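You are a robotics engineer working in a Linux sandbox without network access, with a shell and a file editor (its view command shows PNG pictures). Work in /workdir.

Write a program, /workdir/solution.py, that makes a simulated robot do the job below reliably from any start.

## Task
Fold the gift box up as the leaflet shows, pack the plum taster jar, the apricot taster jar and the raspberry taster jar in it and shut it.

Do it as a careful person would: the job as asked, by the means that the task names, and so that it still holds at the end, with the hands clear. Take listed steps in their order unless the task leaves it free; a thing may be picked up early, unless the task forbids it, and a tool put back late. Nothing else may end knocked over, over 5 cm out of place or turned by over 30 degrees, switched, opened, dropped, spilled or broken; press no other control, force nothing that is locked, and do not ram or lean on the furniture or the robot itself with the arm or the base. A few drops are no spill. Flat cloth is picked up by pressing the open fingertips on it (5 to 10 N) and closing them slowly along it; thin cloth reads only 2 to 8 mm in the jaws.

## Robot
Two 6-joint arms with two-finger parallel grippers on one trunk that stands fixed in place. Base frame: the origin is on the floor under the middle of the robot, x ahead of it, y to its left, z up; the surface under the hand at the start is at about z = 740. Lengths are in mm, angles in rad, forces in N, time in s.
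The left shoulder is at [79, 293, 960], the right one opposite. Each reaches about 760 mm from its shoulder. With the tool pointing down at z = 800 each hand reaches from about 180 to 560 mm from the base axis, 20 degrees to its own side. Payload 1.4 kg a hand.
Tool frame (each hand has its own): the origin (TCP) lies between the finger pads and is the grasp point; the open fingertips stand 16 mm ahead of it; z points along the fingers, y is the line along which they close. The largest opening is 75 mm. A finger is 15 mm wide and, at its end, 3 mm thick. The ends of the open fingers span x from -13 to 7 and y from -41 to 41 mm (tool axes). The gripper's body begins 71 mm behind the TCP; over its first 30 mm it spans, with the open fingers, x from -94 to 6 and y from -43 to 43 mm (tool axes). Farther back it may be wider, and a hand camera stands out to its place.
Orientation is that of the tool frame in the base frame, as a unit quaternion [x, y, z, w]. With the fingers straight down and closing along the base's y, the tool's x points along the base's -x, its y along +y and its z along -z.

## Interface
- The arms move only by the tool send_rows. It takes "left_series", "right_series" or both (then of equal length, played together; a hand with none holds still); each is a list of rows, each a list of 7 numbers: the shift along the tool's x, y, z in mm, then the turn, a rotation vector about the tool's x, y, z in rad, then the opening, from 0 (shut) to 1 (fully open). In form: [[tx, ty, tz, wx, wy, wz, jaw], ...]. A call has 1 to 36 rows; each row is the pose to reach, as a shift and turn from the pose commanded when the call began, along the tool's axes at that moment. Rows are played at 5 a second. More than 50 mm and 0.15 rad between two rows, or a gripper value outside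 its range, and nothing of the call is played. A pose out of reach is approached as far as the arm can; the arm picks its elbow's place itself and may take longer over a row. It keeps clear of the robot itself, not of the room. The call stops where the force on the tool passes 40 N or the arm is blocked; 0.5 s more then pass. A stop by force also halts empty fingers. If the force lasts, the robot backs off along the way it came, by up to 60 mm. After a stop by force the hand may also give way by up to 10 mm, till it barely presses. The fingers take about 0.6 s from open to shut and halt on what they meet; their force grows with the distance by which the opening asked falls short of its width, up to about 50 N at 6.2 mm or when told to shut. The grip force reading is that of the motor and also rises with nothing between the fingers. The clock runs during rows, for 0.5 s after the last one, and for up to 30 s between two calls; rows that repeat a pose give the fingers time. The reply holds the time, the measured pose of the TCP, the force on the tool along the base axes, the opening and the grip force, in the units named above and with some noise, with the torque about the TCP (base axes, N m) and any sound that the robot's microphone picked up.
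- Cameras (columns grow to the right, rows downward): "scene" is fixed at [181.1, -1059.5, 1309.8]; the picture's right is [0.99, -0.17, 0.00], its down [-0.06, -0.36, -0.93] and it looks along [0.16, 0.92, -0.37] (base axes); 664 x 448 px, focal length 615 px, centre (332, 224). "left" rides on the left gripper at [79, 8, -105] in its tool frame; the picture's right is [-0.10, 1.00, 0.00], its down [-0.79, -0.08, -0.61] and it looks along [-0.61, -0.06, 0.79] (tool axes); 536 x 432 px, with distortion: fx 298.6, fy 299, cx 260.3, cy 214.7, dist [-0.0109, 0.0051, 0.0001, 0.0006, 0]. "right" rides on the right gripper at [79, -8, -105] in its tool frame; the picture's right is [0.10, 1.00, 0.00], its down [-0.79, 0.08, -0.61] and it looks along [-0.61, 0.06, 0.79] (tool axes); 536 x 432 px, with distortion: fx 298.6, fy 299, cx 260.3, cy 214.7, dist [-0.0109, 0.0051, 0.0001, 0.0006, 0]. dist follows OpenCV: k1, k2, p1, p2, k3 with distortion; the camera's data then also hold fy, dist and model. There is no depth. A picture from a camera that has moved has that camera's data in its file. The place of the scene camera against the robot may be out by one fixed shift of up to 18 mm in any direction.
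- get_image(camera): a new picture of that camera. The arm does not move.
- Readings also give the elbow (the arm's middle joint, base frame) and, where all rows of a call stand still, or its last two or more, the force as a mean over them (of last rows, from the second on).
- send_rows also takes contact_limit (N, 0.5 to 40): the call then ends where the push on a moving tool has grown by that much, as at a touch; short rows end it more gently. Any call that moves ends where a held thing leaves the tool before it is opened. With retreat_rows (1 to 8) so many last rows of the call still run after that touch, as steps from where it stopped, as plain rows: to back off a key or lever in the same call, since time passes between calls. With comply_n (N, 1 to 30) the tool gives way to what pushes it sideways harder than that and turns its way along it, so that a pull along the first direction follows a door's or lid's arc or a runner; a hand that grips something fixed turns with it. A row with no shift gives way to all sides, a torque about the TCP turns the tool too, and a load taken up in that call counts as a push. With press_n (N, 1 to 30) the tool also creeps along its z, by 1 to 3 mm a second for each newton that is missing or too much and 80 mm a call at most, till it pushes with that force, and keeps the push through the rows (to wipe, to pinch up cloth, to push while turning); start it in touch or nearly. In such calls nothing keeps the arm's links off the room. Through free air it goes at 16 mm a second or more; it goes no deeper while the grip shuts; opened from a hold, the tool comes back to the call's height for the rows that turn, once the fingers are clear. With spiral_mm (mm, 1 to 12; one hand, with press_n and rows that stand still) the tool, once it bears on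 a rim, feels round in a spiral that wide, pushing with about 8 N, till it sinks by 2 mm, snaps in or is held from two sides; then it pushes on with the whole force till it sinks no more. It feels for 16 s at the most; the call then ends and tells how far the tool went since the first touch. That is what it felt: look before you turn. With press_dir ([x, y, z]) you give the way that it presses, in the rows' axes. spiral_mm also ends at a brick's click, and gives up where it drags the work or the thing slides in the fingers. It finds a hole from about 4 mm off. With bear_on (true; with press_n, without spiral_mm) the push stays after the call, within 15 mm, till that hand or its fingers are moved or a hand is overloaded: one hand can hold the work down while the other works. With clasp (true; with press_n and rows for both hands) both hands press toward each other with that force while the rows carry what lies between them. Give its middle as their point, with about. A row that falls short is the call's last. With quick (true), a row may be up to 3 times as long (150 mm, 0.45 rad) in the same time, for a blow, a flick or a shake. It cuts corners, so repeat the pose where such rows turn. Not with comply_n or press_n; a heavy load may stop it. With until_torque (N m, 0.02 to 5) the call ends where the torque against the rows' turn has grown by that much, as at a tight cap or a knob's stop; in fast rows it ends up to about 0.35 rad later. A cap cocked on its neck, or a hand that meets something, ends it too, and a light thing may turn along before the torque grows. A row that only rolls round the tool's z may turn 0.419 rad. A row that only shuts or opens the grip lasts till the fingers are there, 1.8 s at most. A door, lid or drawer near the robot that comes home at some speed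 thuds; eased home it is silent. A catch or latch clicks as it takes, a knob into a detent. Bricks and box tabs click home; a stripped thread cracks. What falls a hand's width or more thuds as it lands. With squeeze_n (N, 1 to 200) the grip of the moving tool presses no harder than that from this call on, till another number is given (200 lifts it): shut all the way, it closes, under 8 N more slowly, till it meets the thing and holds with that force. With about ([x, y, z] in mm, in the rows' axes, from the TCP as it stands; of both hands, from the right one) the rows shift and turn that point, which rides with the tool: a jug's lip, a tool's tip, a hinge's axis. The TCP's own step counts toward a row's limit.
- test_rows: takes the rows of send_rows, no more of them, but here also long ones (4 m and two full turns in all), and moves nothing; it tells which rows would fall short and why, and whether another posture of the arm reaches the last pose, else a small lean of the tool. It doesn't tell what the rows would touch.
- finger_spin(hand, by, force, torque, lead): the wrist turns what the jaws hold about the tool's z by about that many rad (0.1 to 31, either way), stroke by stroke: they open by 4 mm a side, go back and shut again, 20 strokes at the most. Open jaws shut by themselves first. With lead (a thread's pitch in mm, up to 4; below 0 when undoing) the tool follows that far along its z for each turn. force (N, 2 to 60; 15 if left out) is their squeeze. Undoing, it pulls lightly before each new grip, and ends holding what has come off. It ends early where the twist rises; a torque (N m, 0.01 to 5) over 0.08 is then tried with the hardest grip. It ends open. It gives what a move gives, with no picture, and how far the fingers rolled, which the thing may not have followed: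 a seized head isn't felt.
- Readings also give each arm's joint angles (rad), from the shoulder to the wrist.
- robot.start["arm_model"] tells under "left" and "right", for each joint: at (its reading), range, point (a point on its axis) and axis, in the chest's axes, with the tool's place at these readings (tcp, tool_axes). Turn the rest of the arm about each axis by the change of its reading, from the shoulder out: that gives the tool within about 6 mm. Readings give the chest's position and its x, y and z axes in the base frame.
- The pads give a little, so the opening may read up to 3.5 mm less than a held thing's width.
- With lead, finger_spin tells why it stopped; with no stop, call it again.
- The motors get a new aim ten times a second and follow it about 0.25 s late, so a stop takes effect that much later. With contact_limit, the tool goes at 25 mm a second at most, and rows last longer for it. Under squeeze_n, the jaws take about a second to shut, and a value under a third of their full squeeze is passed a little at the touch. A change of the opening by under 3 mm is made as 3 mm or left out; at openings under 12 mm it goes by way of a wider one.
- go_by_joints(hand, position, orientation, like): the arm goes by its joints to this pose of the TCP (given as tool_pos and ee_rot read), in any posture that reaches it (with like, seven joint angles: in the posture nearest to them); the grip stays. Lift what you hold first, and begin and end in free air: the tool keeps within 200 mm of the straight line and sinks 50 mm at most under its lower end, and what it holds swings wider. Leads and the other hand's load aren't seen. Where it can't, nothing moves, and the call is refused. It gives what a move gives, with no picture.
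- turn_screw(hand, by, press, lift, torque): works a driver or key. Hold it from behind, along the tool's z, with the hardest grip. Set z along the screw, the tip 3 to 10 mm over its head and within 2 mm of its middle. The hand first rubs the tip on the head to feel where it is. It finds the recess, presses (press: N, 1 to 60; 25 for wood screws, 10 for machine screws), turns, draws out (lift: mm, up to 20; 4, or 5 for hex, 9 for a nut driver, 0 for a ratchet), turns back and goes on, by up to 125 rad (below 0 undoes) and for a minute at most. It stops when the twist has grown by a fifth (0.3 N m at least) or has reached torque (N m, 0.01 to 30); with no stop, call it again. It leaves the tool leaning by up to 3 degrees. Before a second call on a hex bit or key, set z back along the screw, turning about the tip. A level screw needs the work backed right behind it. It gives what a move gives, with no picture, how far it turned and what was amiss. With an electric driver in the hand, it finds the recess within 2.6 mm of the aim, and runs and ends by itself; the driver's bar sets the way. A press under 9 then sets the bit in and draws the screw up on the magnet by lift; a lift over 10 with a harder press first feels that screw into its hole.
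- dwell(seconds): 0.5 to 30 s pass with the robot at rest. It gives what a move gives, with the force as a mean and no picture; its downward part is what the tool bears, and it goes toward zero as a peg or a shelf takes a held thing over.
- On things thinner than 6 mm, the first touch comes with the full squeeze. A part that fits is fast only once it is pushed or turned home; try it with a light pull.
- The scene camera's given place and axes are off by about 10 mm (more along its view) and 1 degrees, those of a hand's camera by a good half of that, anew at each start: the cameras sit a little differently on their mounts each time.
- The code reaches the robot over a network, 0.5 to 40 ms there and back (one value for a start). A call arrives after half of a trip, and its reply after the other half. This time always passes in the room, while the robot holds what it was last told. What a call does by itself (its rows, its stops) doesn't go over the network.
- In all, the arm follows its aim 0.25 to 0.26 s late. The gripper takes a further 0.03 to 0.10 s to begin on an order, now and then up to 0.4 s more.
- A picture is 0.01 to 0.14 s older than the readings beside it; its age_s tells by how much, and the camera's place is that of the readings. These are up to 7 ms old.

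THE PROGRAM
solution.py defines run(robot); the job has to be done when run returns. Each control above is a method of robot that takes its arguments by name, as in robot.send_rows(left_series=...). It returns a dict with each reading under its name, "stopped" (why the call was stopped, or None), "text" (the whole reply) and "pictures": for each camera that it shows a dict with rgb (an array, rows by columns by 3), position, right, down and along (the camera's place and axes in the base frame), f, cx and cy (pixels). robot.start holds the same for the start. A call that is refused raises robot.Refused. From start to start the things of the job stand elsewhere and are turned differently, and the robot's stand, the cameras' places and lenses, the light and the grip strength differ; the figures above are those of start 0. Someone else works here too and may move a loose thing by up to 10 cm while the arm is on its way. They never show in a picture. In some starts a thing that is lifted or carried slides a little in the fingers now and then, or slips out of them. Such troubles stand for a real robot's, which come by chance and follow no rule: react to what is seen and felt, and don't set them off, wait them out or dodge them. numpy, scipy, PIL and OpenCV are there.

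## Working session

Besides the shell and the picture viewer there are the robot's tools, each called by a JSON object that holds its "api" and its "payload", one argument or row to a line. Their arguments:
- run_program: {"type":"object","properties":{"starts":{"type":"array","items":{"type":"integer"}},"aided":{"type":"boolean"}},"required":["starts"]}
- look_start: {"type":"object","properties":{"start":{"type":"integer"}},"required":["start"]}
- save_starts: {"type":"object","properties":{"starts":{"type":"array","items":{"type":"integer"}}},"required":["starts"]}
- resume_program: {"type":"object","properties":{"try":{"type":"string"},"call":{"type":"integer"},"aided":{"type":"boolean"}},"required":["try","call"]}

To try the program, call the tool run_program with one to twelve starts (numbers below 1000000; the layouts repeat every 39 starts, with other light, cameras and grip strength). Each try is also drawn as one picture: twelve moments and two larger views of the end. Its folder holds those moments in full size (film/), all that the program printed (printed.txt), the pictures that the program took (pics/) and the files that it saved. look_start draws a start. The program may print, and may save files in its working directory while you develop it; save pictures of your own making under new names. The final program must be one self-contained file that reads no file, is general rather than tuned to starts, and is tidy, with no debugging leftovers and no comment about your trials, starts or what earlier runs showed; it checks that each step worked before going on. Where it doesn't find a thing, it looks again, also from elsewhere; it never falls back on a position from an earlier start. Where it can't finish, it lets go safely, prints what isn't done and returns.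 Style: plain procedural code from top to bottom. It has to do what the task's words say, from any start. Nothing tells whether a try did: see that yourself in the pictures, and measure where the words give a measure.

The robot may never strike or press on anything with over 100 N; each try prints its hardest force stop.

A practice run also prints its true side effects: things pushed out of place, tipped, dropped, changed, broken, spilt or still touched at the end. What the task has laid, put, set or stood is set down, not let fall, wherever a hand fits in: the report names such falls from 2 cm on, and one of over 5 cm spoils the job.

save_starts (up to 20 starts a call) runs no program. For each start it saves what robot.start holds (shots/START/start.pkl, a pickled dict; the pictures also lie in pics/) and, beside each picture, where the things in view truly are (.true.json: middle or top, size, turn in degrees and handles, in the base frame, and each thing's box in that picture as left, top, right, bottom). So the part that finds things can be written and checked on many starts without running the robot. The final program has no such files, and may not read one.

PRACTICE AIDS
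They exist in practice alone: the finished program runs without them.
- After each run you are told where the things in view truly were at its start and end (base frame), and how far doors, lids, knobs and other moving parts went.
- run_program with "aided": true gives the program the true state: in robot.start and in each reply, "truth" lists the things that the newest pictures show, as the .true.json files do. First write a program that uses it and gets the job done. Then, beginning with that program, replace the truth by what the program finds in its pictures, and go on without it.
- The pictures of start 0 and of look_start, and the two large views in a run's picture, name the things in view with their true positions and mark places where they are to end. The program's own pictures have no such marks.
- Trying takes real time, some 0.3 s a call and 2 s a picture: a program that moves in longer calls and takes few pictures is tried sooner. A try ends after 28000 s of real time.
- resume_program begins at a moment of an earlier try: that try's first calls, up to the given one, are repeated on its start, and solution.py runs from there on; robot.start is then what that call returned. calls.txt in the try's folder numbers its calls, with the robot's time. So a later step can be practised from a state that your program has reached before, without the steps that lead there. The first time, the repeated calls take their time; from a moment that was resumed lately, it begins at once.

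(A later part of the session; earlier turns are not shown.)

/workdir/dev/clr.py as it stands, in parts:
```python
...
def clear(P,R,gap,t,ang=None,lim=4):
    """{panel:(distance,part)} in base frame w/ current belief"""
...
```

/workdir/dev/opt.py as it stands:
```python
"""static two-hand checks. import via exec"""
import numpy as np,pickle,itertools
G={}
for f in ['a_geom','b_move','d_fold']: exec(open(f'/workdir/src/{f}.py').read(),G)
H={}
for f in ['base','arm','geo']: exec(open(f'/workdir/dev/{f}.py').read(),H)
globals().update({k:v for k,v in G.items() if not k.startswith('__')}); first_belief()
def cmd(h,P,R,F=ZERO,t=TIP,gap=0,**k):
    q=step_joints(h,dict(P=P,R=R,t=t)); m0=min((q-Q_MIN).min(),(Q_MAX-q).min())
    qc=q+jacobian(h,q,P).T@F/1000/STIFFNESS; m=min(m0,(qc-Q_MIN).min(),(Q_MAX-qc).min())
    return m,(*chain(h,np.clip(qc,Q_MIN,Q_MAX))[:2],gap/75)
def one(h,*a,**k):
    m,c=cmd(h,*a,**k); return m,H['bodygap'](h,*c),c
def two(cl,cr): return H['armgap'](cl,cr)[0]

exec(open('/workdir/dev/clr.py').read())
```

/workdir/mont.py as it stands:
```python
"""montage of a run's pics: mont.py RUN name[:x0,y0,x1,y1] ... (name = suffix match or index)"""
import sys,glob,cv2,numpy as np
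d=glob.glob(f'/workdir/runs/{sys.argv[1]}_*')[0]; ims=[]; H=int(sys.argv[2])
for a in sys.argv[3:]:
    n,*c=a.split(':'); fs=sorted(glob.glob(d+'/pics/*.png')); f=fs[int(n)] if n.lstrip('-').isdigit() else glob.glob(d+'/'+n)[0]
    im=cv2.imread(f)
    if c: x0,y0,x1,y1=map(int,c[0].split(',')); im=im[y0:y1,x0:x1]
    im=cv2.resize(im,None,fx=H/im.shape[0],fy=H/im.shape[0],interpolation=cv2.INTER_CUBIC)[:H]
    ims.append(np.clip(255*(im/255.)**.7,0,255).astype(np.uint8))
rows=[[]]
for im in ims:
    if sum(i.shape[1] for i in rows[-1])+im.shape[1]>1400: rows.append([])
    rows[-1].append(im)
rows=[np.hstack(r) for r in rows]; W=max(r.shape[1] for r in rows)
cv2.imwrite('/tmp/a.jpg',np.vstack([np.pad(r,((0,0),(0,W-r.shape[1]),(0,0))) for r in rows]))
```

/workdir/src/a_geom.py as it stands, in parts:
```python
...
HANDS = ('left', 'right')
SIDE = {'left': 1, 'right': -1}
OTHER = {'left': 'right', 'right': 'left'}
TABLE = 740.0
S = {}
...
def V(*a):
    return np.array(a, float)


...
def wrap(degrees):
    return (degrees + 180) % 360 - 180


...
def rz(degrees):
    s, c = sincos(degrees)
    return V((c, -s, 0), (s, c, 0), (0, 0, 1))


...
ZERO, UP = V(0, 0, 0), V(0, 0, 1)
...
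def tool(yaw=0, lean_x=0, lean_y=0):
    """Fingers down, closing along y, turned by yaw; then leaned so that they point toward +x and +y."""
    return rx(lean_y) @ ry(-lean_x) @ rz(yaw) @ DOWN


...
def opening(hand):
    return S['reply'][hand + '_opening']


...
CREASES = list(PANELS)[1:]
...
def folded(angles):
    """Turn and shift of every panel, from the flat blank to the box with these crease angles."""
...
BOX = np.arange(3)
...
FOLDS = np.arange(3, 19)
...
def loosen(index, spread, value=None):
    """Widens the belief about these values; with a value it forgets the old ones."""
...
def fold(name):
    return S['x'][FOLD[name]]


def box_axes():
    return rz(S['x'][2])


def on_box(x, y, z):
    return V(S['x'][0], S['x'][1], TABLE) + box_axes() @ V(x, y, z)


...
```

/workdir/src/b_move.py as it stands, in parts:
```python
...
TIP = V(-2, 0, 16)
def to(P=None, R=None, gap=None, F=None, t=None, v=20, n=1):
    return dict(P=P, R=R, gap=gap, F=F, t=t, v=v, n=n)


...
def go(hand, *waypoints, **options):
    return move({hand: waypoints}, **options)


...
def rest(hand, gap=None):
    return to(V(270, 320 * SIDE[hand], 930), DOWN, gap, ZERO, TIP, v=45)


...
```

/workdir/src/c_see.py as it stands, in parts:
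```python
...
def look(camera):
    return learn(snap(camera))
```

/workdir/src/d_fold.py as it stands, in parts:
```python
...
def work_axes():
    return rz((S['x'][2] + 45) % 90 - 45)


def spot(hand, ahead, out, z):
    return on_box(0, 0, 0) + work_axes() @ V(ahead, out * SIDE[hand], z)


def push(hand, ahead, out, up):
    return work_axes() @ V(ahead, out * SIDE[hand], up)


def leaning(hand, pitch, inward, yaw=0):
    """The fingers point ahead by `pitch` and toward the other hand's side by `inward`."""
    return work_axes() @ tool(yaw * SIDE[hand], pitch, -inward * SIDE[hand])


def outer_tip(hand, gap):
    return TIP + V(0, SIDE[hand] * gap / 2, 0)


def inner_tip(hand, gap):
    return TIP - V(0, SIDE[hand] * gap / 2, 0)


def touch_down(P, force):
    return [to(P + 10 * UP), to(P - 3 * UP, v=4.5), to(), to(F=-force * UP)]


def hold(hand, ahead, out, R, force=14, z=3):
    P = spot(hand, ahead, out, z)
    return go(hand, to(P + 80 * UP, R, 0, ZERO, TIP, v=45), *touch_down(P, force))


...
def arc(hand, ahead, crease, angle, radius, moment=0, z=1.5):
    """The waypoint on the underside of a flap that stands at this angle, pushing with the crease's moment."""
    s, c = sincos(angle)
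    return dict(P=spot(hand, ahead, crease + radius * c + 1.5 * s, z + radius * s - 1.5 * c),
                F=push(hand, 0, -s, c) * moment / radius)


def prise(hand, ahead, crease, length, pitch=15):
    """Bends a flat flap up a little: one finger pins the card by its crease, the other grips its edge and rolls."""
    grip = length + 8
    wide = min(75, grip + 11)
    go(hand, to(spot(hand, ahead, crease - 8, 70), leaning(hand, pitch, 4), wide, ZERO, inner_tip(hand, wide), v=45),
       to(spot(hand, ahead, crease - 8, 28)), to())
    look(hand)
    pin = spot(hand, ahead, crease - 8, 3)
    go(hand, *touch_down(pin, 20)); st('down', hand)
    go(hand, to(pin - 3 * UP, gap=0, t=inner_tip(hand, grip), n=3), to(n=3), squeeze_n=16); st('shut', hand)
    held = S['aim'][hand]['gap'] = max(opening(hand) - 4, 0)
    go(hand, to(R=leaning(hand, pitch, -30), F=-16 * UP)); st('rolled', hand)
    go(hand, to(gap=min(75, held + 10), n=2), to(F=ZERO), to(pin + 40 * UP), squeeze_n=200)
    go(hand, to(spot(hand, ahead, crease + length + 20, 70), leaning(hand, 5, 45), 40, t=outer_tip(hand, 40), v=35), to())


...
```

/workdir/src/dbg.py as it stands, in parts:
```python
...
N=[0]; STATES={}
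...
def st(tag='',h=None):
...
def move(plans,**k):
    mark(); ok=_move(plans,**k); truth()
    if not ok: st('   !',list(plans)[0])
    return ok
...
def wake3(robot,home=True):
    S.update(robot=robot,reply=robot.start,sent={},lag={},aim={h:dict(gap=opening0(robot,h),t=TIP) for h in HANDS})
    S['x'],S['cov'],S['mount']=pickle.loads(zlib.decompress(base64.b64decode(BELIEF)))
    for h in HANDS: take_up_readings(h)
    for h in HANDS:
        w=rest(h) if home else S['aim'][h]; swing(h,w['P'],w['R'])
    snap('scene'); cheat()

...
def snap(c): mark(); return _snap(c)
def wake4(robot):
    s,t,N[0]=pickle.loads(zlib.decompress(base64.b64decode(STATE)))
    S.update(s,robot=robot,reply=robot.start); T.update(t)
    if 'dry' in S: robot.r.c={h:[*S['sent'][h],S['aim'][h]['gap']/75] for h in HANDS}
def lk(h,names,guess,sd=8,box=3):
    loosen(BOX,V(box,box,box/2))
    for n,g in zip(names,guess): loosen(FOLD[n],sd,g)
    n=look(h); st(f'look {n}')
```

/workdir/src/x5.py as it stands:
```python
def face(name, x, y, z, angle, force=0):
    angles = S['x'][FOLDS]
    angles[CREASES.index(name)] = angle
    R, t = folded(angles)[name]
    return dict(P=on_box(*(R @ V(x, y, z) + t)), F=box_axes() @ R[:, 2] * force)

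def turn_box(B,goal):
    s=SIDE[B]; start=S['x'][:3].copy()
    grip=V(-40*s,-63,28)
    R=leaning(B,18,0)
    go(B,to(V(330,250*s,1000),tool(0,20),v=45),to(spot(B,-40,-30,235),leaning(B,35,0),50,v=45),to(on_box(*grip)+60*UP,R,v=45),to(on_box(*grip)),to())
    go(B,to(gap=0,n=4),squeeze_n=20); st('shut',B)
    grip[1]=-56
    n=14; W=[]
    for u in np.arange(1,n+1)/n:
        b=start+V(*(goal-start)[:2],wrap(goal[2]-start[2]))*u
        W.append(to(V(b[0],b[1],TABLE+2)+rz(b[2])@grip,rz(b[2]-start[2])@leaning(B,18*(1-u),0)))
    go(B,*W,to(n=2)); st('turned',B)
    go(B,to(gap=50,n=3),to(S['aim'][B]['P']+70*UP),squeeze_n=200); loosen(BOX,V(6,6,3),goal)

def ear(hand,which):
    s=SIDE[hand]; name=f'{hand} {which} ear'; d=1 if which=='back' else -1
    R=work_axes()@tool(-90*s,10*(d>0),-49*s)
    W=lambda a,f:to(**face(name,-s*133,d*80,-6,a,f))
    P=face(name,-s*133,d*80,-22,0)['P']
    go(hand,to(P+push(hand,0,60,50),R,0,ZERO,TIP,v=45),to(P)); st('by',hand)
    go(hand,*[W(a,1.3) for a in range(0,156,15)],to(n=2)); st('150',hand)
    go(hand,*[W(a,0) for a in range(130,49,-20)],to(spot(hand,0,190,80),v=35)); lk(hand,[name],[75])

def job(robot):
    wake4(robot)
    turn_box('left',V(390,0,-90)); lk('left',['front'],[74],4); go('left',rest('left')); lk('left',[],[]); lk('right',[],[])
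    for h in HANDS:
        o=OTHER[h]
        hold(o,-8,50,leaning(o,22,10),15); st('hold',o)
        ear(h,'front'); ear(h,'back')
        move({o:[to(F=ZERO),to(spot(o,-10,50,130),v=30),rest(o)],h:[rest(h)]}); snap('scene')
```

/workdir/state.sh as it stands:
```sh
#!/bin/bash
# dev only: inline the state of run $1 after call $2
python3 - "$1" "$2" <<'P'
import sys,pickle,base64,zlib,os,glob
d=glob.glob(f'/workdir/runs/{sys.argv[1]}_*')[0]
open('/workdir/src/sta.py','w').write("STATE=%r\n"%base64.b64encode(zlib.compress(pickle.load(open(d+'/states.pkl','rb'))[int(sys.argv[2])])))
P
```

```bash
cd /workdir && python3 - <<'E'
s=open('src/d_fold.py').read()
s=s[:s.index('def prise(')]
s+='''def face(name, x, y, z, angle, force=0):
    """The waypoint at a point of a panel folded to this angle, pushing on its outer face."""
    angles = S['x'][FOLDS]
    angles[CREASES.index(name)] = angle
    R, t = folded(angles)[name]
    return dict(P=on_box(*(R @ V(x, y, z) + t)), F=box_axes() @ R[:, 2] * force)


def prise(hand, ahead, pin_at, edge, pitch, roll):
    """Bends a flat flap up a little: one finger pins the card by its crease, the other grips its edge and rolls."""
    grip = edge - pin_at
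    wide = min(75, grip + 11)
    go(hand, to(spot(hand, ahead, pin_at, 80), leaning(hand, pitch, 4), wide, ZERO, inner_tip(hand, wide), v=45),
       to(spot(hand, ahead, pin_at, 28)), to())
    look(hand)
    pin = spot(hand, ahead, pin_at, 3)
    go(hand, *touch_down(pin, 20))
    go(hand, to(pin - 3 * UP, gap=0, t=inner_tip(hand, grip), n=3), to(n=3), squeeze_n=16); st('shut', hand)
    held = S['aim'][hand]['gap'] = max(opening(hand) - roll / 6, 0)
    go(hand, to(R=leaning(hand, pitch, -roll), F=-16 * UP)); st('rolled', hand)
    go(hand, to(gap=min(75, held + 16), n=2), to(F=ZERO), to(pin + 35 * UP), squeeze_n=200)
    go(hand, to(spot(hand, ahead, edge + 20, 70), leaning(hand, 5, 45), 40, t=outer_tip(hand, 40), v=35), to())


def wedge(hand, ahead, edge):
    return [to(spot(hand, ahead, edge + 14, 14), leaning(hand, 5, 45), 40, ZERO, outer_tip(hand, 40)),
            to(spot(hand, ahead, edge + 10, 1.5), v=5), to(spot(hand, ahead, edge - 8, 1.5), v=5)]


def press_crease(hand, ahead, radius, pitch):
    """Presses an over-folded wall down from above, which sets its crease, and lets it rise again."""
    go(hand, to(arc(hand, ahead, 54, 143, radius)['P'], leaning(hand, pitch, 16), F=push(hand, 0, -1, -9)),
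       to(arc(hand, ahead, 54, 152, radius)['P'], F=push(hand, 0, -3, -24)), to(n=6)); st('pressed', hand)
    go(hand, to(**arc(hand, ahead, 54, 143, radius, 200)),
       *[to(**arc(hand, ahead, 54, a, radius), R=leaning(hand, pitch, 30)) for a in (130, 115, 100, 88)])


def raise_back_wall(hand):
    other = OTHER[hand]
    prise(hand, -10, 205.7, 264, 15, 32); lk(hand, ['tuck'], [12])
    hold(other, 20, 35, leaning(other, 5, 50), 20); st('hold', other)
    go(hand, *wedge(hand, -10, 263)); st('under', hand)
    go(hand, *[to(**arc(hand, -10, 54, a, r, 190), v=30) for a, r in (
        (2, 201), (5, 200), (10, 199), (16, 198), (24, 196), (32, 194), (40, 191), (50, 188), (60, 185), (70, 185),
        (80, 185), (90, 185), (100, 185), (108, 185))]); st('108', hand)
    go(hand, to(F=ZERO), *[to(**arc(hand, -10, 54, a, r), v=40) for a, r in ((95, 187), (80, 190), (65, 195), (60, 225), (58, 260))],
       to(spot(hand, -10, 290, 160), v=40), to(spot(hand, -10, 270, 100), leaning(hand, 5, 65), 0, t=TIP, v=40))
    lk(hand, ['back', 'lid', 'tuck'], [43, 2, 15])
    go(hand, to(spot(hand, -10, 125, 35), v=30),
       *[to(**arc(hand, -10, 54, a, 50, 200 * min(1, (a - 40) / 50)), R=leaning(hand, 5, 65 - (a - 50) * .35))
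         for a in range(50, 141, 10)], to(F=push(hand, 0, -1, -6))); st('140', hand)
    go(other, to(F=ZERO), to(spot(other, 20, 50, 14)), to(spot(other, 20, 200, 70), v=35), rest(other)); st('alone', hand)
    press_crease(hand, -10, 49, 10)
    go(hand, to(spot(hand, -10, 110, 55), leaning(hand, 5, 50)), to(spot(hand, -10, 220, 90), v=35))
    lk(hand, ['back', 'lid', 'tuck'], [83, 2, 15])
    go(hand, rest(hand))


def over_lid(hand):
    """Waypoints from the hand's rest, over the standing lid, to above the base."""
    return [to(V(330, 250 * SIDE[hand], 1000), tool(0, 20), v=45), to(spot(hand, -10, -10, 240), leaning(hand, 35, 0), v=45),
            to(spot(hand, -5, -8, 130), leaning(hand, 20, 0), v=45)]


def raise_front_wall(hand):
    other = OTHER[hand]
    prise(hand, 22, 46, 108.7, 12, 32); lk(hand, ['front'], [11])
    go(other, to(gap=0), *over_lid(other), to(spot(other, 5, 4, 40), leaning(other, 5, 0)), to(R=leaning(other, 2, -1)),
       *touch_down(spot(other, 5, 7, 3), 23)); st('hold', other)

    def sweep(a, r, moment):
        gap = max(20, 40 - a / 4)
        return to(**arc(hand, -26, 54, a, r, moment), R=leaning(hand, min(25, 5 + a / 5), min(58, 45 + a / 8), min(25, a / 4)),
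                  gap=gap, t=outer_tip(hand, gap))

    go(hand, *wedge(hand, -26, 108)); st('under', hand)
    go(hand, *[sweep(a, max(43, 48 - a / 6), 195) for a in (8, 16, 24, 32, *range(40, 151, 10))], to(F=push(hand, 0, -1, -7))); st('140', hand)
    go(other, to(F=ZERO), to(spot(other, 5, 4, 40), leaning(other, 5, 0)), *over_lid(other)[::-1], rest(other)); st('alone', hand)
    press_crease(hand, -26, 46, 20)
    go(hand, to(spot(hand, -26, 68, 75)), to(spot(hand, -26, 130, 100), v=35)); lk(hand, ['front'], [85])
    go(hand, rest(hand))
'''
open('src/d_fold.py','w').write(s)
E
cat > src/x3.py <<'E'
def job(robot):
    N[0]=33; wake3(robot)
    raise_back_wall('left'); raise_front_wall('right'); snap('scene'); st('end')
E
./mk2 d_fold dbg bel x3; python3 dry2.py 10 388 -59 -5 -c | cut -c1-200
```

```text
  touch [('job', 800), ('raise_back_wall', 645)] l lid:tip-
  touch [('job', 800), ('raise_back_wall', 645)] l lid:tip- tuck:tip+,tip-
  touch [('job', 800), ('raise_back_wall', 645)] l tuck:tip+,tip-
  touch [('job', 800), ('raise_back_wall', 646)] r base:tip+,tip- front:fing-
  touch [('job', 800), ('raise_back_wall', 647)] l tuck:tip+
  touch [('job', 800), ('raise_back_wall', 648)] l tuck:tip+
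  touch [('job', 800), ('raise_back_wall', 654)] l lid:body,fing+,tip+,tip-,wrist tuck:body,cam,wrist back:tip+,tip- lw:cam
  touch [('job', 800), ('raise_back_wall', 657)] r base:tip+,tip- front:fing-,tip-
  touch [('job', 800), ('raise_back_wall', 659)] l lid:body,fing+,fing-,tip+ tuck:body,fing+,fing-,wrist
  touch [('job', 800), ('raise_front_wall', 672)] r base:tip+
  touch [('job', 800), ('raise_front_wall', 672)] r base:tip+ front:tip+
  touch [('job', 800), ('raise_front_wall', 672)] r front:tip+ tuck:wrist
  touch [('job', 800), ('raise_front_wall', 672)] r tuck:wrist
  touch [('job', 800), ('raise_front_wall', 673)] l base:tip-
  touch [('job', 800), ('raise_front_wall', 681)] r front:tip-
  touch [('job', 800), ('raise_front_wall', 682)] r front:tip-
  touch [('job', 800), ('raise_front_wall', 683)] l base:tip-
   !! [('job', 800), ('raise_front_wall', 683), ('f', 706)] {'gap': -0.89} (12, 21)
   !! [('job', 800), ('raise_front_wall', 684), ('press_crease', 637)] {'right body': -6.43} 
   !! [('job', 800), ('raise_front_wall', 684), ('press_crease', 639)] {'right body': 2.58} 
time 95
```

```bash
cd /workdir && cat > /tmp/o.py <<'E'
exec(open('/workdir/dev/opt.py').read())
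S['x'][:3]=388,-57,-3
B,F='left','right'
w=arc(F,-26,54,146,43,0); m,bg,cf=one(F,w['P'],leaning(F,25,58,25),F=push(F,0,-1,-7),t=outer_tip(F,20),gap=20)
for z in (40,90,130,180,230):
    best=[]
    for ah,out,pi,inw in itertools.product((-40,-20,0,20),(-15,-7,0,7),(0,8,16,24,32),(-4,0,4)):
        R=leaning(B,pi,inw); m,bg,cb=one(B,spot(B,ah,out,z),R)
        if m<.15: continue
        o=clear(spot(B,ah,out,z),R,0,TIP,dict(back=86,tuck=16,front=140),lim=999)
        c=(m*100,bg,two(cb,cf),min(d for n,(d,p) in o.items()))
        best.append((round(min(c)),ah,out,pi,inw,np.round(c)))
    print(z,*sorted(best,key=lambda b:-b[0])[:3],sep='\n   ')
E
python3 /tmp/o.py
```

```text
40
   (13, 0, 7, 8, -4, array([ 41., 112.,  15.,  13.]))
   (12, 20, 7, 8, -4, array([ 23., 131.,  21.,  12.]))
   (12, 20, 7, 16, -4, array([ 53., 115.,  21.,  12.]))
90
   (33, 0, -15, 16, -4, array([ 39., 108.,  36.,  33.]))
   (33, 0, -15, 24, -4, array([62., 89., 34., 33.]))
   (33, 20, -15, 24, -4, array([ 51., 107.,  39.,  33.]))
130
   (31, 20, -15, 24, -4, array([ 39., 126.,  35.,  31.]))
   (26, -40, -15, 8, 0, array([ 31., 131.,  40.,  26.]))
   (26, -20, -15, 16, -4, array([ 34., 119.,  26.,  31.]))
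180
   (44, 20, -15, 24, 4, array([ 45., 161.,  54.,  44.]))
   (39, 0, -15, 24, 4, array([ 52., 148.,  39.,  44.]))
   (38, -20, -7, 16, 4, array([ 38., 161.,  50.,  38.]))
230
   (51, 20, 0, 32, 4, array([ 52., 179.,  56.,  51.]))
   (49, 20, -7, 32, 4, array([ 50., 179.,  49.,  58.]))
   (44, 0, 0, 32, 4, array([ 54., 169.,  44.,  51.]))
```

```bash
cd /workdir && python3 - <<'E'
s=open('src/d_fold.py').read()
s=s.replace("""to(spot(hand, -10, -10, 240), leaning(hand, 35, 0), v=45),
            to(spot(hand, -5, -8, 130), leaning(hand, 20, 0), v=45)]""","""to(spot(hand, 10, -5, 240), leaning(hand, 33, 4), v=45),
            to(spot(hand, 15, -15, 170), leaning(hand, 24, 3), v=45), to(spot(hand, 5, -13, 90), leaning(hand, 16, -4), v=45),
            to(spot(hand, 5, 6, 40), leaning(hand, 7, -3))]""")
s=s.replace("*over_lid(other), to(spot(other, 5, 4, 40), leaning(other, 5, 0)), to(R=","*over_lid(other), to(R=")
s=s.replace("to(F=ZERO), to(spot(other, 5, 4, 40), leaning(other, 5, 0)), *over_lid","to(F=ZERO), *over_lid")
s=s.replace("    prise(hand, 22, 46, 108.7, 12, 32); lk(hand, ['front'], [11])\n","")
s=s.replace("press_crease(hand, -26, 46, 20)","press_crease(hand, -26, 46, 8)")
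s=s.replace("    go(hand, *wedge(hand, -26, 108))","    go(hand, to(spot(hand, -26, 140, 70), leaning(hand, 5, 45), 40, ZERO, outer_tip(hand, 40), v=45), *wedge(hand, -26, 108))")
open('src/d_fold.py','w').write(s)
E
cat > src/x3.py <<'E'
def job(robot):
    N[0]=33; wake3(robot)
    prise('right', 22, 46, 108.7, 12, 32); lk('right', ['front'], [11]); go('right',rest('right'))
    raise_back_wall('left'); raise_front_wall('right'); snap('scene'); st('end')
E
./mk2 d_fold dbg bel x3; python3 dry2.py 10 388 -59 -5  | cut -c1-200
```

```text
   !! [('job', 801), ('raise_front_wall', 683), ('f', 706)] {'gap': -0.89} (12, 21)
time 97
```

{"api": "resume_program", "payload": {
  "try": "021_start10",
  "call": 33,
  "aided": true
}}

```text
start 10: the program ran to its end; ended at 170 s after 42 calls; force stops 0; side effects: none; picture: runs/040_start10/film.png
truly, at the start (base frame, mm): gift box middle [369.0, -13.0, 741.0], turned -93.0 degrees; plum taster jar middle [291.0, 211.0, 758.0], turned 40.0 degrees; gift box inside top [373.0, -13.0, 743.0], turned -93.0 degrees; apricot taster jar middle [475.0, 266.0, 758.0], turned 54.0 degrees; raspberry taster jar middle [398.0, -356.0, 758.0], turned 122.0 degrees; gift box right wall top middle [360.0, -169.0, 741.0], turned to 0.0 degrees (shut 90.0, open 0.0); gift box right inner wall middle [358.0, -199.0, 741.0], turned to 0.0 degrees (shut 90.0, open 0.0); gift box left inner wall middle [381.0, 174.0, 741.0], turned to 0.0 degrees (shut 90.0, open 0.0); gift box right outer wall middle [362.0, -138.0, 741.0], turned to -0.0 degrees (shut 90.0, open 0.0); gift box left wall top middle [379.0, 144.0, 741.0], turned to 0.0 degrees (shut 90.0, open 0.0); gift box left outer wall middle [377.0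, 113.0, 741.0], turned to -0.0 degrees (shut 90.0, open 0.0); gift box right front ear middle [282.0, -126.0, 741.0], turned to -0.0 degrees (shut 90.0, open 0.0); gift box left front ear middle [297.0, 111.0, 741.0], turned to -0.0 degrees (shut 90.0, open 0.0); gift box right back ear middle [442.0, -136.0, 741.0], turned to 0.0 degrees (shut 90.0, open 0.0); gift box left back ear middle [457.0, 101.0, 741.0], turned to 0.0 degrees (shut 90.0, open 0.0); gift box right lid wing middle [525.0, -129.0, 741.0], turned to 0.0 degrees (shut 90.0, open 0.0)
truly, at the end (base frame, mm): gift box middle [391.0, -37.0, 741.0], turned -7.0 degrees; gift box inside top [392.0, -33.0, 743.0], turned -7.0 degrees; raspberry taster jar middle [398.0, -356.0, 758.0], turned 122.0 degrees; gift box left lid wing middle [292.0, 41.0, 849.0], turned to 0.2 degrees (shut 90.0, open 0.0); gift box left front ear middle [267.0, -83.0, 767.0], turned to -10.4 degrees (shut 90.0, open 0.0); gift box front wall middle [385.0, -92.0, 769.0], turned to 87.0 degrees (shut 90.0, open 0.0); gift box tuck flap middle [399.0, 30.0, 924.0], turned to 16.7 degrees (shut 90.0, open 0.0); gift box lid middle [399.0, 29.0, 848.0], turned to 0.5 degrees (shut 90.0, open 0.0); gift box left back ear middle [281.0, 38.0, 767.0], turned to -12.6 degrees (shut 90.0, open 0.0); gift box right front ear middle [502.0, -110.0, 767.0], turned to -10.4 degrees (shut 90.0, open 0.0); gift box left outer wall middle [266.0, -23.0, 742.0], turned to 0.2 degrees (shut 90.0, open 0.0); gift box left wall top middle [235.0, -19.0, 742.0], turned to 0.0 degrees (shut 90.0, open 0.0); gift box back wall middle [398.0, 20.0, 769.0], turned to 83.3 degrees (shut 90.0, open 0.0); gift box left inner wall middle [205.0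, -16.0, 742.0], turned to 0.0 degrees (shut 90.0, open 0.0); gift box right lid wing middle [505.0, 16.0, 849.0], turned to 0.2 degrees (shut 90.0, open 0.0); gift box right outer wall middle [516.0, -51.0, 742.0], turned to 0.0 degrees (shut 90.0, open 0.0)
truly, parts that move: gift box right wall top turns from 90 (shut) to 0 (open) degrees: 0 at the start, 0 to 0.7 on the way, 0.6 at the end; gift box right inner wall turns from 90 (shut) to 0 (open) degrees: 0 at the start, 0 to 0 on the way, -0 at the end; gift box left inner wall turns from 90 (shut) to 0 (open) degrees: 0 at the start, 0 to 0 on the way, 0 at the end; gift box right outer wall turns from 90 (shut) to 0 (open) degrees: -0 at the start, -0 to 0.1 on the way, 0 at the end; gift box left wall top turns from 90 (shut) to 0 (open) degrees: 0 at the start, 0 to 0 on the way, 0 at the end; gift box left outer wall turns from 90 (shut) to 0 (open) degrees: -0 at the start, -0 to 0.4 on the way, 0.2 at the end; gift box right front ear turns from 90 (shut) to 0 (open) degrees: -0 at the start, -25.6 to 0.1 on the way, -10.4 at the end; gift box left front ear turns from 90 (shut) to 0 (open) degrees: -0 at the start, -25.6 to 0.2 on the way, -10.4 at the end
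57.  -5.] t0 de[ 1.5 -5.   0.3] front?13 tuck=41(-0)
#53 look 137 box[387. -57.  -5.] t0 de[ 1.2 -0.6  0.6] front=13 tuck=15
#54 hold tip[ 15.4 -35.4  -4.5] err[-4.6 -0.4 -4.5] rot[-0.6  1.9 -0.2] op0.0 box[387. -57.  -5.] t0 de[ 1.2 -0.6  0.6] front=13 tuck=15
#55 under tip[ -8.  261.    2.2] err[2.  6.  0.7] rot[ 0.6 -0.5  0.6] op40.3 box[387. -57.  -5.] t0 de[ 1.2 -0.6  0.6] front=13 tuck=15
#56 108 tip[ -9.7  -3.3 179. ] err[ 0.3 -1.6  1.1] rot[-0.5 -0.5 -0. ] op40.5 box[387. -57.  -5.] t0 de[ 1.2 -0.6  0.6] front=13 back=97(-0) lid=10(-0) tuck=21(14)
#58 look 5 box[387. -57.  -5.] t0 de[ 1.7 -0.3  0.8] front=13 back=42 tuck=17
#59 140 tip[-12.8  17.1  36.5] err[-2.8  0.4  1.7] rot[-0.   0.8 -0.2] op0.0 box[387. -57.  -5.] t0 de[ 1.7 -0.3  0.8] front=13 back=137(43) tuck=17 lbe=-4(0) rbe=-4(-0)
#60 alone tip[-13.1  17.9  34.1] err[-3.1  1.2 -0.7] rot[ 0.3  1.  -0.1] op0.0 box[387. -57.  -5.] t0 de[ 1.7 -0.3  0.8] front=13 back=138(43) tuck=17 lbe=-6(0) rbe=-6(-0)
#61 pressed tip[-16.9  13.9  21.9] err[-6.9  2.5 -3.9] rot[0.4 2.1 0.3] op0.0 box[387. -57.  -5.] t0 de[ 1.7 -0.3  0.8] front=13 back=149(43) tuck=17 lbe=-28(0) rbe=-28(-0)
#64 look 108 box[387. -59.  -4.] t0 de[ 0.9  1.3 -0.3] front?13 back=86 lid=1(4) tuck=17 lbe=-13(0) rbe=-13(-0)
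#66 hold tip[ 3.3 10.1 -4.6] err[-1.7  3.1 -4.6] rot[0.5 0.5 0.1] op0.0 box[387. -59.  -4.] t0 de[ 0.9  1.3 -0.3] front=13 back=86 lid=1(4) tuck?17 lbe=-13(0) rbe=-13(-0)
#67 under tip[ -28.9 -100.4    0.9] err[-2.9 -0.4 -0.6] rot[-0.2  0.3 -0.1] op40.1 box[387. -59.  -4.] t0 de[ 0.9  1.3 -0.3] front=13 back=86 lid=1(4) tuck?17 lbe=-13(0) rbe=-13(-0)
#68 140 tip[-30.1 -21.6  23.1] err[-4.1 -4.1 -1.2] rot[ 0.6  2.  -0.2] op19.4 box[387. -59.  -4.] t0 de[ 0.9  1.3 -0.3] front=144(12) back=86 lid=1(4) tuck?17 lfe=-18(0) lbe=-13(0) rfe=-18(0) rbe=-13(-0)
#69 alone tip[-30.  -18.5  22. ] err[-4.  -1.  -2.3] rot[ 0.2  1.9 -0. ] op19.4 box[388. -56.  -5.] t0 de[-0.1 -1.7  0.7] front=146(12) back=84 lid=0(4) tuck?17 lfe=-22(0) lbe=-13(0) rfe=-22(0) rbe?-13(-0)
#70 pressed tip[-35.4 -20.1  16. ] err[-9.4 -6.  -8.4] rot[-1.4  2.6 -0.3] op20.1 box[387. -56.  -5.] t0 de[ 0.9 -1.7  0.7] front=148(12) back=84 lid=0(4) tuck?17 lfe=-26(0) lbe=-13(0) rfe=-26(0) rbe?-13(-0)
#73 look 91 box[391. -37.  -7.] t0 de[-0.3 -2.5  0. ] front=87 back=83 lid=0(6) tuck=17 lfe=-10(0) lbe?-13(0) rfe=-10(0) rbe?-13(-0)
#75 end box[391. -37.  -7.] t0 de[-0.3 -2.5  0. ] front=87 back=83 lid=0(6) tuck=17 lfe=-10(0) lbe=-13(0) rfe=-10(0) rbe?-13(-0)
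```

```bash
cd /workdir
cat > src/e_side.py <<'E'


def turn_box(hand, goal):
    """Takes the box by its front wall and sets it with the lid away from the robot."""
    start, grip = S['x'][:3].copy(), V(-40 * SIDE[hand], -57, 28)
    go(hand, *over_lid(hand)[:2], to(on_box(*grip) + 70 * UP, leaning(hand, 18, 0), 50, v=45), to(on_box(*grip)), to())
    go(hand, to(gap=0, n=4), squeeze_n=20)
    way = []
    for u in (1 - np.cos(np.linspace(.3, np.pi, 20))) / 2:
        x, y, yaw = start + V(*(goal - start)[:2], wrap(goal[2] - start[2])) * u
        way.append(to(V(x, y, TABLE + 1) + rz(yaw) @ grip, rz(yaw - start[2]) @ leaning(hand, 18 * (1 - u), 0)))
    go(hand, *way, to(n=2)); st('turned', hand)
    go(hand, to(gap=50, n=3), to(S['aim'][hand]['P'] + 70 * UP), squeeze_n=200)
    loosen(BOX, V(8, 8, 3), goal)


def fold_ear(hand, wall):
    name, s, d = f'{hand} {wall} ear', SIDE[hand], 1 if wall == 'back' else -1
    R = work_axes() @ tool(-90 * s, 14 * (d > 0), -49 * s)
    P = face(name, -s * 133, d * 76, -20, fold(name))['P']
    go(hand, to(P + push(hand, 0, 60, 50), R, 0, ZERO, TIP, v=45), to(P),
       *[to(**face(name, -s * 133, d * 76, -6, a, 1.3)) for a in range(-10, 126, 15)], to(n=2)); st('ear', hand)
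    go(hand, *[to(**face(name, -s * 133, d * 76, -6, a)) for a in (105, 85, 65, 45)], to(spot(hand, 0, 190, 80), v=35))
    lk(hand, [name], [62])


def hold_box(hand, force=16):
    hold(hand, -8, 45, leaning(hand, 22, 12), force)


def leave_box(hand):
    return [to(F=ZERO), to(spot(hand, -14, 45, 90), v=30), to(spot(hand, -60, 130, 150), v=45), rest(hand)]


def raise_side(hand):
    go(hand, to(spot(hand, 0, 240, 70), leaning(hand, 5, 45), 40, ZERO, outer_tip(hand, 40), v=45), *wedge(hand, 0, 212)); st('under', hand)
    go(hand, *[to(**arc(hand, 0, 98.3, a, r, 110), v=30) for a, r in (
        (3, 106), (8, 105), (15, 104), (24, 103), (34, 102), (45, 101), (56, 100), (67, 100), (78, 100), (90, 100), (97, 100))]); st('97', hand)
    go(hand, to(F=ZERO), *[to(**arc(hand, 0, 98.3, a, r), v=40) for a, r in ((80, 102), (60, 104), (48, 110), (45, 150))],
       to(spot(hand, 0, 250, 70), leaning(hand, 10, 55), 0, t=TIP, v=35))
    lk(hand, [f'{hand} outer', f'{hand} top', f'{hand} inner'], [40, 3, 8])
E
cat > src/x5.py <<'E'
def job(robot):
    wake4(robot)
    turn_box('left',V(390,0,-90)); lk('left',['front'],[85],4); go('left',rest('left')); lk('left',[],[]); lk('right',[],[])
    for h in HANDS:
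        prise(h,-8,150,213.2,28,42); lk(h,[h+' top',h+' inner'],[3,5],4); go(h,rest(h))
    for h in HANDS:
        o=OTHER[h]
        hold_box(o); st('hold',o)
        fold_ear(h,'front'); fold_ear(h,'back')
        if h=='left': move({o:leave_box(o),h:[rest(h)]})
    raise_side('right')
E
./state.sh 040 75; ./mk2 d_fold e_side dbg sta x5; python3 dry2.py 10 -c | cut -c1-200
```

```text
  touch [('job', 841), ('turn_box', 693)] l front:fing+
  touch [('job', 841), ('turn_box', 698)] l front:fing-,tip+,tip- lw:body,cam,fing- lid:body,fing+,fing- back:fing+,fing-,tip+,tip- tuck:wrist
  touch [('job', 841), ('turn_box', 699)] l back:fing+,tip- lid:body,fing+ tuck:body,fing+,wrist lw:fing-,tip- lbe:fing-,tip-
  touch [('job', 843), ('prise', 622)] l lo:tip- lt:tip-
   !! [('job', 843), ('prise', 622), ('f', 747)] {'left body': -2.52} 
  touch [('job', 843), ('prise', 623)] l lo:tip- lt:tip- li:tip+,tip-
   !! [('job', 843), ('prise', 623), ('f', 747)] {'left body': 0.22} 
  touch [('job', 843), ('prise', 625)] l li:tip+,tip- front:body lfe:body
   !! [('job', 843), ('prise', 625), ('f', 747)] {'left body': 8.71} 
  touch [('job', 843), ('prise', 626)] l front:body lfe:body
  touch [('job', 843), ('prise', 622)] r ro:tip+ rt:tip+
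   !! [('job', 843), ('prise', 622), ('f', 747)] {'right body': -13.54} 
  touch [('job', 843), ('prise', 623)] r ro:tip+ rt:tip+ ri:tip+,tip-
   !! [('job', 843), ('prise', 623), ('f', 747)] {'right body': -10.69} 
  touch [('job', 843), ('prise', 625)] r ri:tip+,tip- front:body rfe:body
   !! [('job', 843), ('prise', 625), ('f', 747)] {'right body': -2.09} 
  touch [('job', 843), ('prise', 626)] r front:body rfe:body
  touch [('job', 846), ('hold_box', 714)] r base:tip+,tip-
  touch [('job', 847), ('fold_ear', 707)] l lfe:tip+,tip-
  touch [('job', 847), ('fold_ear', 707)] l lbe:fing-,tip+,tip-
  touch [('job', 848)] r base:tip+,tip-
  touch [('job', 846), ('hold_box', 714)] l base:tip+
  touch [('job', 847), ('fold_ear', 707)] r rfe:tip+,tip-
  touch [('job', 847), ('fold_ear', 707)] r rbe:fing+,tip+,tip-
  touch [('job', 849), ('raise_side', 722)] r ri:tip-
  touch [('job', 849), ('raise_side', 723)] r ri:tip-
time 100
```

```bash
cd /workdir && sed -i 's/V(390,0,-90)/V(420,0,-90)/; s/prise(h,-8,150,213.2,28,42)/prise(h,0,150,213.2,23,42)/' src/x5.py; ./mk2 d_fold e_side dbg sta x5; python3 dry2.py 10 -c | cut -c1-200 | sed -n '4,14p;/!!/p'
```

```text
  touch [('job', 843), ('prise', 622)] l lo:tip- lt:tip-
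  touch [('job', 843), ('prise', 623)] l lo:tip- lt:tip- li:tip+,tip-
  touch [('job', 843), ('prise', 625)] l li:tip+,tip-
  touch [('job', 843), ('prise', 622)] r ro:tip+ rt:tip+
  touch [('job', 843), ('prise', 623)] r ro:tip+ rt:tip+ ri:tip+,tip-
  touch [('job', 843), ('prise', 625)] r ri:tip+
  touch [('job', 846), ('hold_box', 714)] r base:tip+,tip-
  touch [('job', 847), ('fold_ear', 707)] l lfe:tip+,tip-
  touch [('job', 847), ('fold_ear', 707)] l lbe:fing-,tip+,tip-
  touch [('job', 848)] r base:tip+,tip-
  touch [('job', 846), ('hold_box', 714)] l base:tip+
```

{"api": "resume_program", "payload": {
  "try": "040_start10",
  "call": 75,
  "aided": true
}}

```text
start 10: the program ran to its end; ended at 275 s after 45 calls; force stops 0; side effects: gift box is still touched; picture: runs/041_start10/film.png
truly, at the start (base frame, mm): gift box middle [369.0, -13.0, 741.0], turned -93.0 degrees; plum taster jar middle [291.0, 211.0, 758.0], turned 40.0 degrees; gift box inside top [373.0, -13.0, 743.0], turned -93.0 degrees; apricot taster jar middle [475.0, 266.0, 758.0], turned 54.0 degrees; raspberry taster jar middle [398.0, -356.0, 758.0], turned 122.0 degrees; gift box right wall top middle [360.0, -169.0, 741.0], turned to 0.0 degrees (shut 90.0, open 0.0); gift box right inner wall middle [358.0, -199.0, 741.0], turned to 0.0 degrees (shut 90.0, open 0.0); gift box left inner wall middle [381.0, 174.0, 741.0], turned to 0.0 degrees (shut 90.0, open 0.0); gift box right outer wall middle [362.0, -138.0, 741.0], turned to -0.0 degrees (shut 90.0, open 0.0); gift box left wall top middle [379.0, 144.0, 741.0], turned to 0.0 degrees (shut 90.0, open 0.0); gift box left outer wall middle [377.0, 113.0, 741.0], turned to -0.0 degrees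 (shut 90.0, open 0.0); gift box right front ear middle [282.0, -126.0, 741.0], turned to -0.0 degrees (shut 90.0, open 0.0); gift box left front ear middle [297.0, 111.0, 741.0], turned to -0.0 degrees (shut 90.0, open 0.0); gift box right back ear middle [442.0, -136.0, 741.0], turned to 0.0 degrees (shut 90.0, open 0.0); gift box left back ear middle [457.0, 101.0, 741.0], turned to 0.0 degrees (shut 90.0, open 0.0); gift box right lid wing middle [525.0, -129.0, 741.0], turned to 0.0 degrees (shut 90.0, open 0.0)
truly, at the end (base frame, mm): gift box middle [430.0, -25.0, 741.0], turned -88.0 degrees; plum taster jar middle [340.0, 496.0, 758.0], turned 40.0 degrees; gift box inside top [434.0, -25.0, 743.0], turned -88.0 degrees; apricot taster jar middle [341.0, 400.0, 758.0], turned 54.0 degrees; raspberry taster jar middle [398.0, -356.0, 758.0], turned 122.0 degrees; gift box left front ear middle [388.0, 80.0, 771.0], turned to 60.2 degrees (shut 90.0, open 0.0); gift box front wall middle [371.0, -27.0, 768.0], turned to 79.7 degrees (shut 90.0, open 0.0); gift box left outer wall middle [426.0, 101.0, 742.0], turned to 0.1 degrees (shut 90.0, open 0.0); gift box left back ear middle [462.0, 83.0, 769.0], turned to 58.3 degrees (shut 90.0, open 0.0); gift box back wall middle [486.0, -23.0, 769.0], turned to 85.7 degrees (shut 90.0, open 0.0); gift box left wall top middle [425.0, 132.0, 742.0], turned to 0.9 degrees (shut 90.0, open 0.0); gift box right inner wall middle [436.0, -211.0, 750.0], turned to 16.1 degrees (shut 90.0, open 0.0); gift box left inner wall middle [424.0, 161.0, 748.0], turned to 13.6 degrees (shut 90.0, open 0.0); gift box left lid wing middle [488.0, 84.0, 849.0], turned to 0.4 degrees (shut 90.0, open 0.0); gift box right wall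 top middle [435.0, -182.0, 742.0], turned to 0.7 degrees (shut 90.0, open 0.0); gift box lid middle [492.0, -23.0, 849.0], turned to -0.1 degrees (shut 90.0, open 0.0)
truly, parts that move: gift box right wall top turns from 90 (shut) to 0 (open) degrees: 0 at the start, 0 to 6.9 on the way, 0.7 at the end; gift box right inner wall turns from 90 (shut) to 0 (open) degrees: 0 at the start, 0 to 42.8 on the way, 16.1 at the end; gift box left inner wall turns from 90 (shut) to 0 (open) degrees: 0 at the start, 0 to 38.9 on the way, 13.6 at the end; gift box right outer wall turns from 90 (shut) to 0 (open) degrees: -0 at the start, -0.2 to 4.4 on the way, 0.2 at the end; gift box left wall top turns from 90 (shut) to 0 (open) degrees: 0 at the start, 0 to 9.9 on the way, 0.9 at the end; gift box left outer wall turns from 90 (shut) to 0 (open) degrees: -0 at the start, -0.2 to 0.4 on the way, 0.1 at the end; gift box right front ear turns from 90 (shut) to 0 (open) degrees: -0 at the start, -25.6 to 134.5 on the way, 68.5 at the end; gift box left front ear turns from 90 (shut) to 0 (open) degrees: -0 at the start, -25.6 to 119.3 on the way, 60.2 at the end
0 box[427. -28. -90.] t0 de[-0.8  2.6  0.1] front=87 back=81 tuck?17 lfe=-10(-0) lbe?-13(0) lt?1(5) li?14(7) rfe=-10(0) rbe=-12(-0) rt=1(6) ri=16(8)
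#103 ear tip[-78.3 -24.1  25.6] err[ 0.9 -4.2 -0.1] rot[-0.8 -0.3 -0.3] op0.0 box[427. -28. -90.] t0 de[-0.8  2.6  0.1] front=81(86) back=81 tuck?17 lfe=119(-0) lbe=-13(0) lt=1(5) li=14(7) rfe=-10(0) rbe=-12(-0) rt=1(6) ri?16(8)
#105 look 97 box[427. -28. -90.] t0 de[-2.8  6.5 -0.3] front=81(86) back=81 tuck?17 lfe=60 lbe?-13(0) lt=1(5) li=14(8) rfe=-10(0) rbe=-12(-0) rt=1(6) ri?16(8)
#106 ear tip[-77.1  26.2  32.3] err[2.1 3.8 3.5] rot[ 0.9 -0.5 -0.3] op0.0 box[427. -28. -90.] t0 de[-2.8  6.5 -0.3] front=81(86) back=78(81) tuck?17 lfe=60 lbe=116(0) lt=1(5) li=14(8) rfe=-10(0) rbe=-12(-0) rt?1(6) ri?16(8)
#108 look 100 box[427. -28. -90.] t0 de[-3.5 10.7 -0.6] front=81(85) back=78(81) tuck?17 lfe=60 lbe=58(62) lt=1(5) li=14(8) rfe=-10(0) rbe=-12(-0) rt=1(6) ri?16(8)
#110 hold tip[-47.6 -12.5  -0.7] err[-2.6 -4.5 -0.7] rot[-0.5  0.5  0.2] op0.0 box[427. -28. -90.] t0 de[-3.5 10.7 -0.6] front=81(85) back=78(81) tuck?17 lfe=60 lbe=58(62) lt=1(5) li=14(8) rfe=-10(0) rbe?-12(-0) rt?1(6) ri?16(8)
#111 ear tip[ 76.8 -24.2  25.3] err[-2.4 -3.9 -1. ] rot[-0.6  0.5  0.2] op0.0 box[427. -28. -90.] t0 de[-3.5 10.7 -0.6] front=80(85) back=78(81) tuck?17 lfe=60 lbe=58(62) lt=1(5) li?14(8) rfe=134(0) rbe=-12(-0) rt=1(6) ri=16(8)
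#113 look 64 box[427. -28. -90.] t0 de[-5.4  3.9  0.9] front=80(85) back=78(81) tuck?17 lfe=60 lbe=58 lt=1(5) li?14(8) rfe=69(60) rbe=-12(-0) rt=1(4) ri=16(10)
#114 ear tip[75.  27.3 32.8] err[-4.2  4.9  3.9] rot[1.6 0.8 0.4] op0.0 box[430. -25. -88.] t0 de[-8.4  0.9 -1.1] front=80(85) back=86(81) tuck?17 lfe=60 lbe=58 lt=1(5) li?14(8) rfe=68(60) rt=1(4) ri=16(10)
#116 look 70 box[430. -25. -88.] t0 de[-5.3  2.2  1.3] front=80(85) back=86(81) tuck?17(5) lfe=60 lbe=58 lt=1(5) li?14(8) rfe=68(58) rbe?0(62) ri=16(11)
#117 under tip[208.1   1.5   2.6] err[4.1 1.5 1.1] rot[ 0.1 -0.6 -0.2] op40.5 box[430. -25. -88.] t0 de[-5.3  2.2  1.3] front=80(85) back=86(81) tuck?17(5) lfe=60 lbe=58 lt=1(5) li?14(8) rfe=68(58) rbe=0(62) ri=16(11)
#118 97 tip[ 83.2  -1.6 100.3] err[-4.4 -1.6 -0.7] rot[-0.5  0.7  0.4] op40.5 box[430. -25. -88.] t0 de[-5.3  2.2  1.3] front=80(85) back=86(81) tuck=16(5) lfe=60 lbe=58 lt=1(5) li?14(8) rfe=68(58) rbe=0(62) ri?16(11)
#120 look 14 box[430. -25. -88.] t0 de[-3.9  1.9  0.6] front=80(85) back=86(81) tuck?16(5) lfe=60 lbe=58 lt=1(5) li=14(8) rfe=68(58) rbe?0(62) ro=0(34) ri=16(9)
```

```bash
cd /workdir && cut -c1-230 runs/041_start10/printed.txt | head -12; ls runs/041_start10/film runs/041_start10/v*; cd runs/041_start10; python3 ../../mont.py 041 340 v012.jpg v013.jpg v014.jpg film/09* film/10*
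```

```text
#78 turned tip[-27.4  66.4  34.9] err[ 9.7 -9.2  5.9] rot[-2.3 -2.1  0.8] op2.6 box[425. -25. -89.] t4 de[-34.3 -14.5  82. ] front=88 back=81 lid=0(6) tuck?17 lfe=-10(0) lbe=-13(0) rfe=-10(0) rbe?-13(-0) ro=4(0)
#80 look 53 box[426. -25. -90.] t0 de[ 2.4  6.7 -0.2] front=87(84) back=81(84) lid=0(-3) tuck=17 lfe=-10(0) lbe=-13(0) rfe=-10(0) rbe?-13(-0)
#82 look 86 box[426. -25. -90.] t0 de[-0.8  5.9  0.1] front?87 back?81 tuck?17 lfe=-10(0) lbe?-13(0) rfe=-10(0) rbe=-12(-0)
#83 look 141 box[426. -25. -90.] t0 de[-3.7  0.6  0.2] front?87 back?81 tuck?17 lfe=-10(0) lbe?-13(0) rfe=-10(0) rbe=-12(-0)
#87 shut tip[-158.8  -15.2   -4.1] err[ -8.8 -15.2  -4.1] rot[-3.3  2.9 -0.5] op61.7 box[426. -20. -90.] t0 de[-1.5 -3.7 -0.3] front=87 back=81 tuck=17 lfe=-10(0) lbe=-13(0) rfe=-10(0) rbe?-12(-0)
#88 rolled tip[-153.1  -10.4   -1.7] err[ -3.1 -10.4  -1.7] rot[-2.1  0.2  0.4] op53.9 box[426. -21. -90.] t0 de[-1.5 -2.7 -0.3] front=87 back=81 tuck=17 lfe=-10(0) lbe=-13(0) lt=10(0) li=39(0) rfe=-10(0) rbe?-12(-0)
#91 look 176 box[427. -22. -90.] t0 de[-0.7  2.5 -0.4] front=87 back=81 tuck=17 lfe=-10(0) lbe=-13(0) lt=1(5) li=14(7) rfe=-10(0) rbe?-12(-0)
#96 shut tip[156.4 -15.8  -5.6] err[  6.4 -15.8  -5.6] rot[-3.6 -2.3  1. ] op61.0 box[427. -28. -90.] t0 de[ 0.2  8.  -0.2] front=87 back=81 tuck=17 lfe=-10(0) lbe?-13(0) lt?1(5) li=14(7) rfe=-10(0) rbe=-12(-0)
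#97 rolled tip[152.8  -7.4  -1.5] err[ 2.8 -7.4 -1.5] rot[-2.  -0.2 -0.3] op53.4 box[427. -28. -90.] t0 de[ 0.2  8.  -0.2] front=87 back=81 tuck=17 lfe=-10(0) lbe=-13(0) lt?1(5) li?14(7) rfe=-10(0) rbe=-12(-0) rt=7(0) ri=43(0)
#100 look 185 box[427. -28. -90.] t0 de[-0.8  2.6  0.1] front=87 back=81 tuck=17 lfe?-10(-0) lbe?-13(0) lt?1(5) li=14(7) rfe=-10(0) rbe=-12(-0) rt=1(6) ri=16(8)
#102 hold tip[ 45.3 -15.1  -0.4] err[ 0.3 -7.1 -0.4] rot[-1.4 -0.1 -0.2] op0.0 box[427. -28. -90.] t0 de[-0.8  2.6  0.1] front=87 back=81 tuck?17 lfe=-10(-0) lbe?-13(0) lt?1(5) li?14(7) rfe=-10(0) rbe=-12(-0) rt=1(6) ri=16(8)
#103 ear tip[-78.3 -24.1  25.6] err[ 0.9 -4.2 -0.1] rot[-0.8 -0.3 -0.3] op0.0 box[427. -28. -90.] t0 de[-0.8  2.6  0.1] front=81(86) back=81 tuck?17 lfe=119(-0) lbe=-13(0) lt=1(5) li=14(7) rfe=-10(0) rbe=-12(-0) rt=1(6) ri?16(8)
runs/041_start10/v001.jpg
runs/041_start10/v002.jpg
runs/041_start10/v003.jpg
runs/041_start10/v004.jpg
runs/041_start10/v005.jpg
runs/041_start10/v006.jpg
runs/041_start10/v007.jpg
runs/041_start10/v008.jpg
runs/041_start10/v009.jpg
runs/041_start10/v010.jpg
runs/041_start10/v011.jpg
runs/041_start10/v012.jpg

runs/041_start10/film:
00_71s.png
01_84s.png
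02_97s.png
03_111s.png
04_128s.png
05_145s.png
06_154s.png
07_170s.png
08_194s.png
09_216s.png
10_250s.png
11_275s.pngTraceback (most recent call last):
  File "/workdir/runs/041_start10/../../mont.py", line 5, in <module>
    n,*c=a.split(':'); fs=sorted(glob.glob(d+'/pics/*.png')); f=fs[int(n)] if n.lstrip('-').isdigit() else glob.glob(d+'/'+n)[0]
                                                                                                           ~~~~~~~~~~~~~~~~~~^^^
IndexError: list index out of range
```

View /tmp/a.jpg

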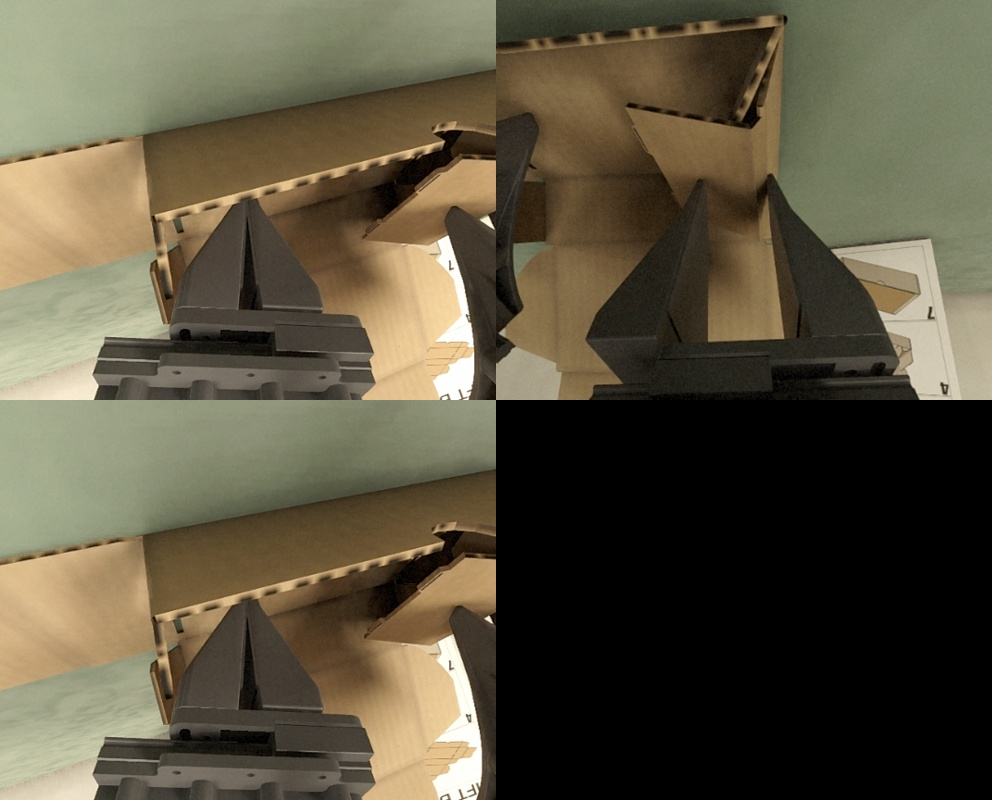

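```bash
cd /workdir && python3 mont.py 041 370 v003.jpg v008.jpg v009.jpg v010.jpg v011.jpg v012.jpg 'film/10*'
```

```text
(no output)
```

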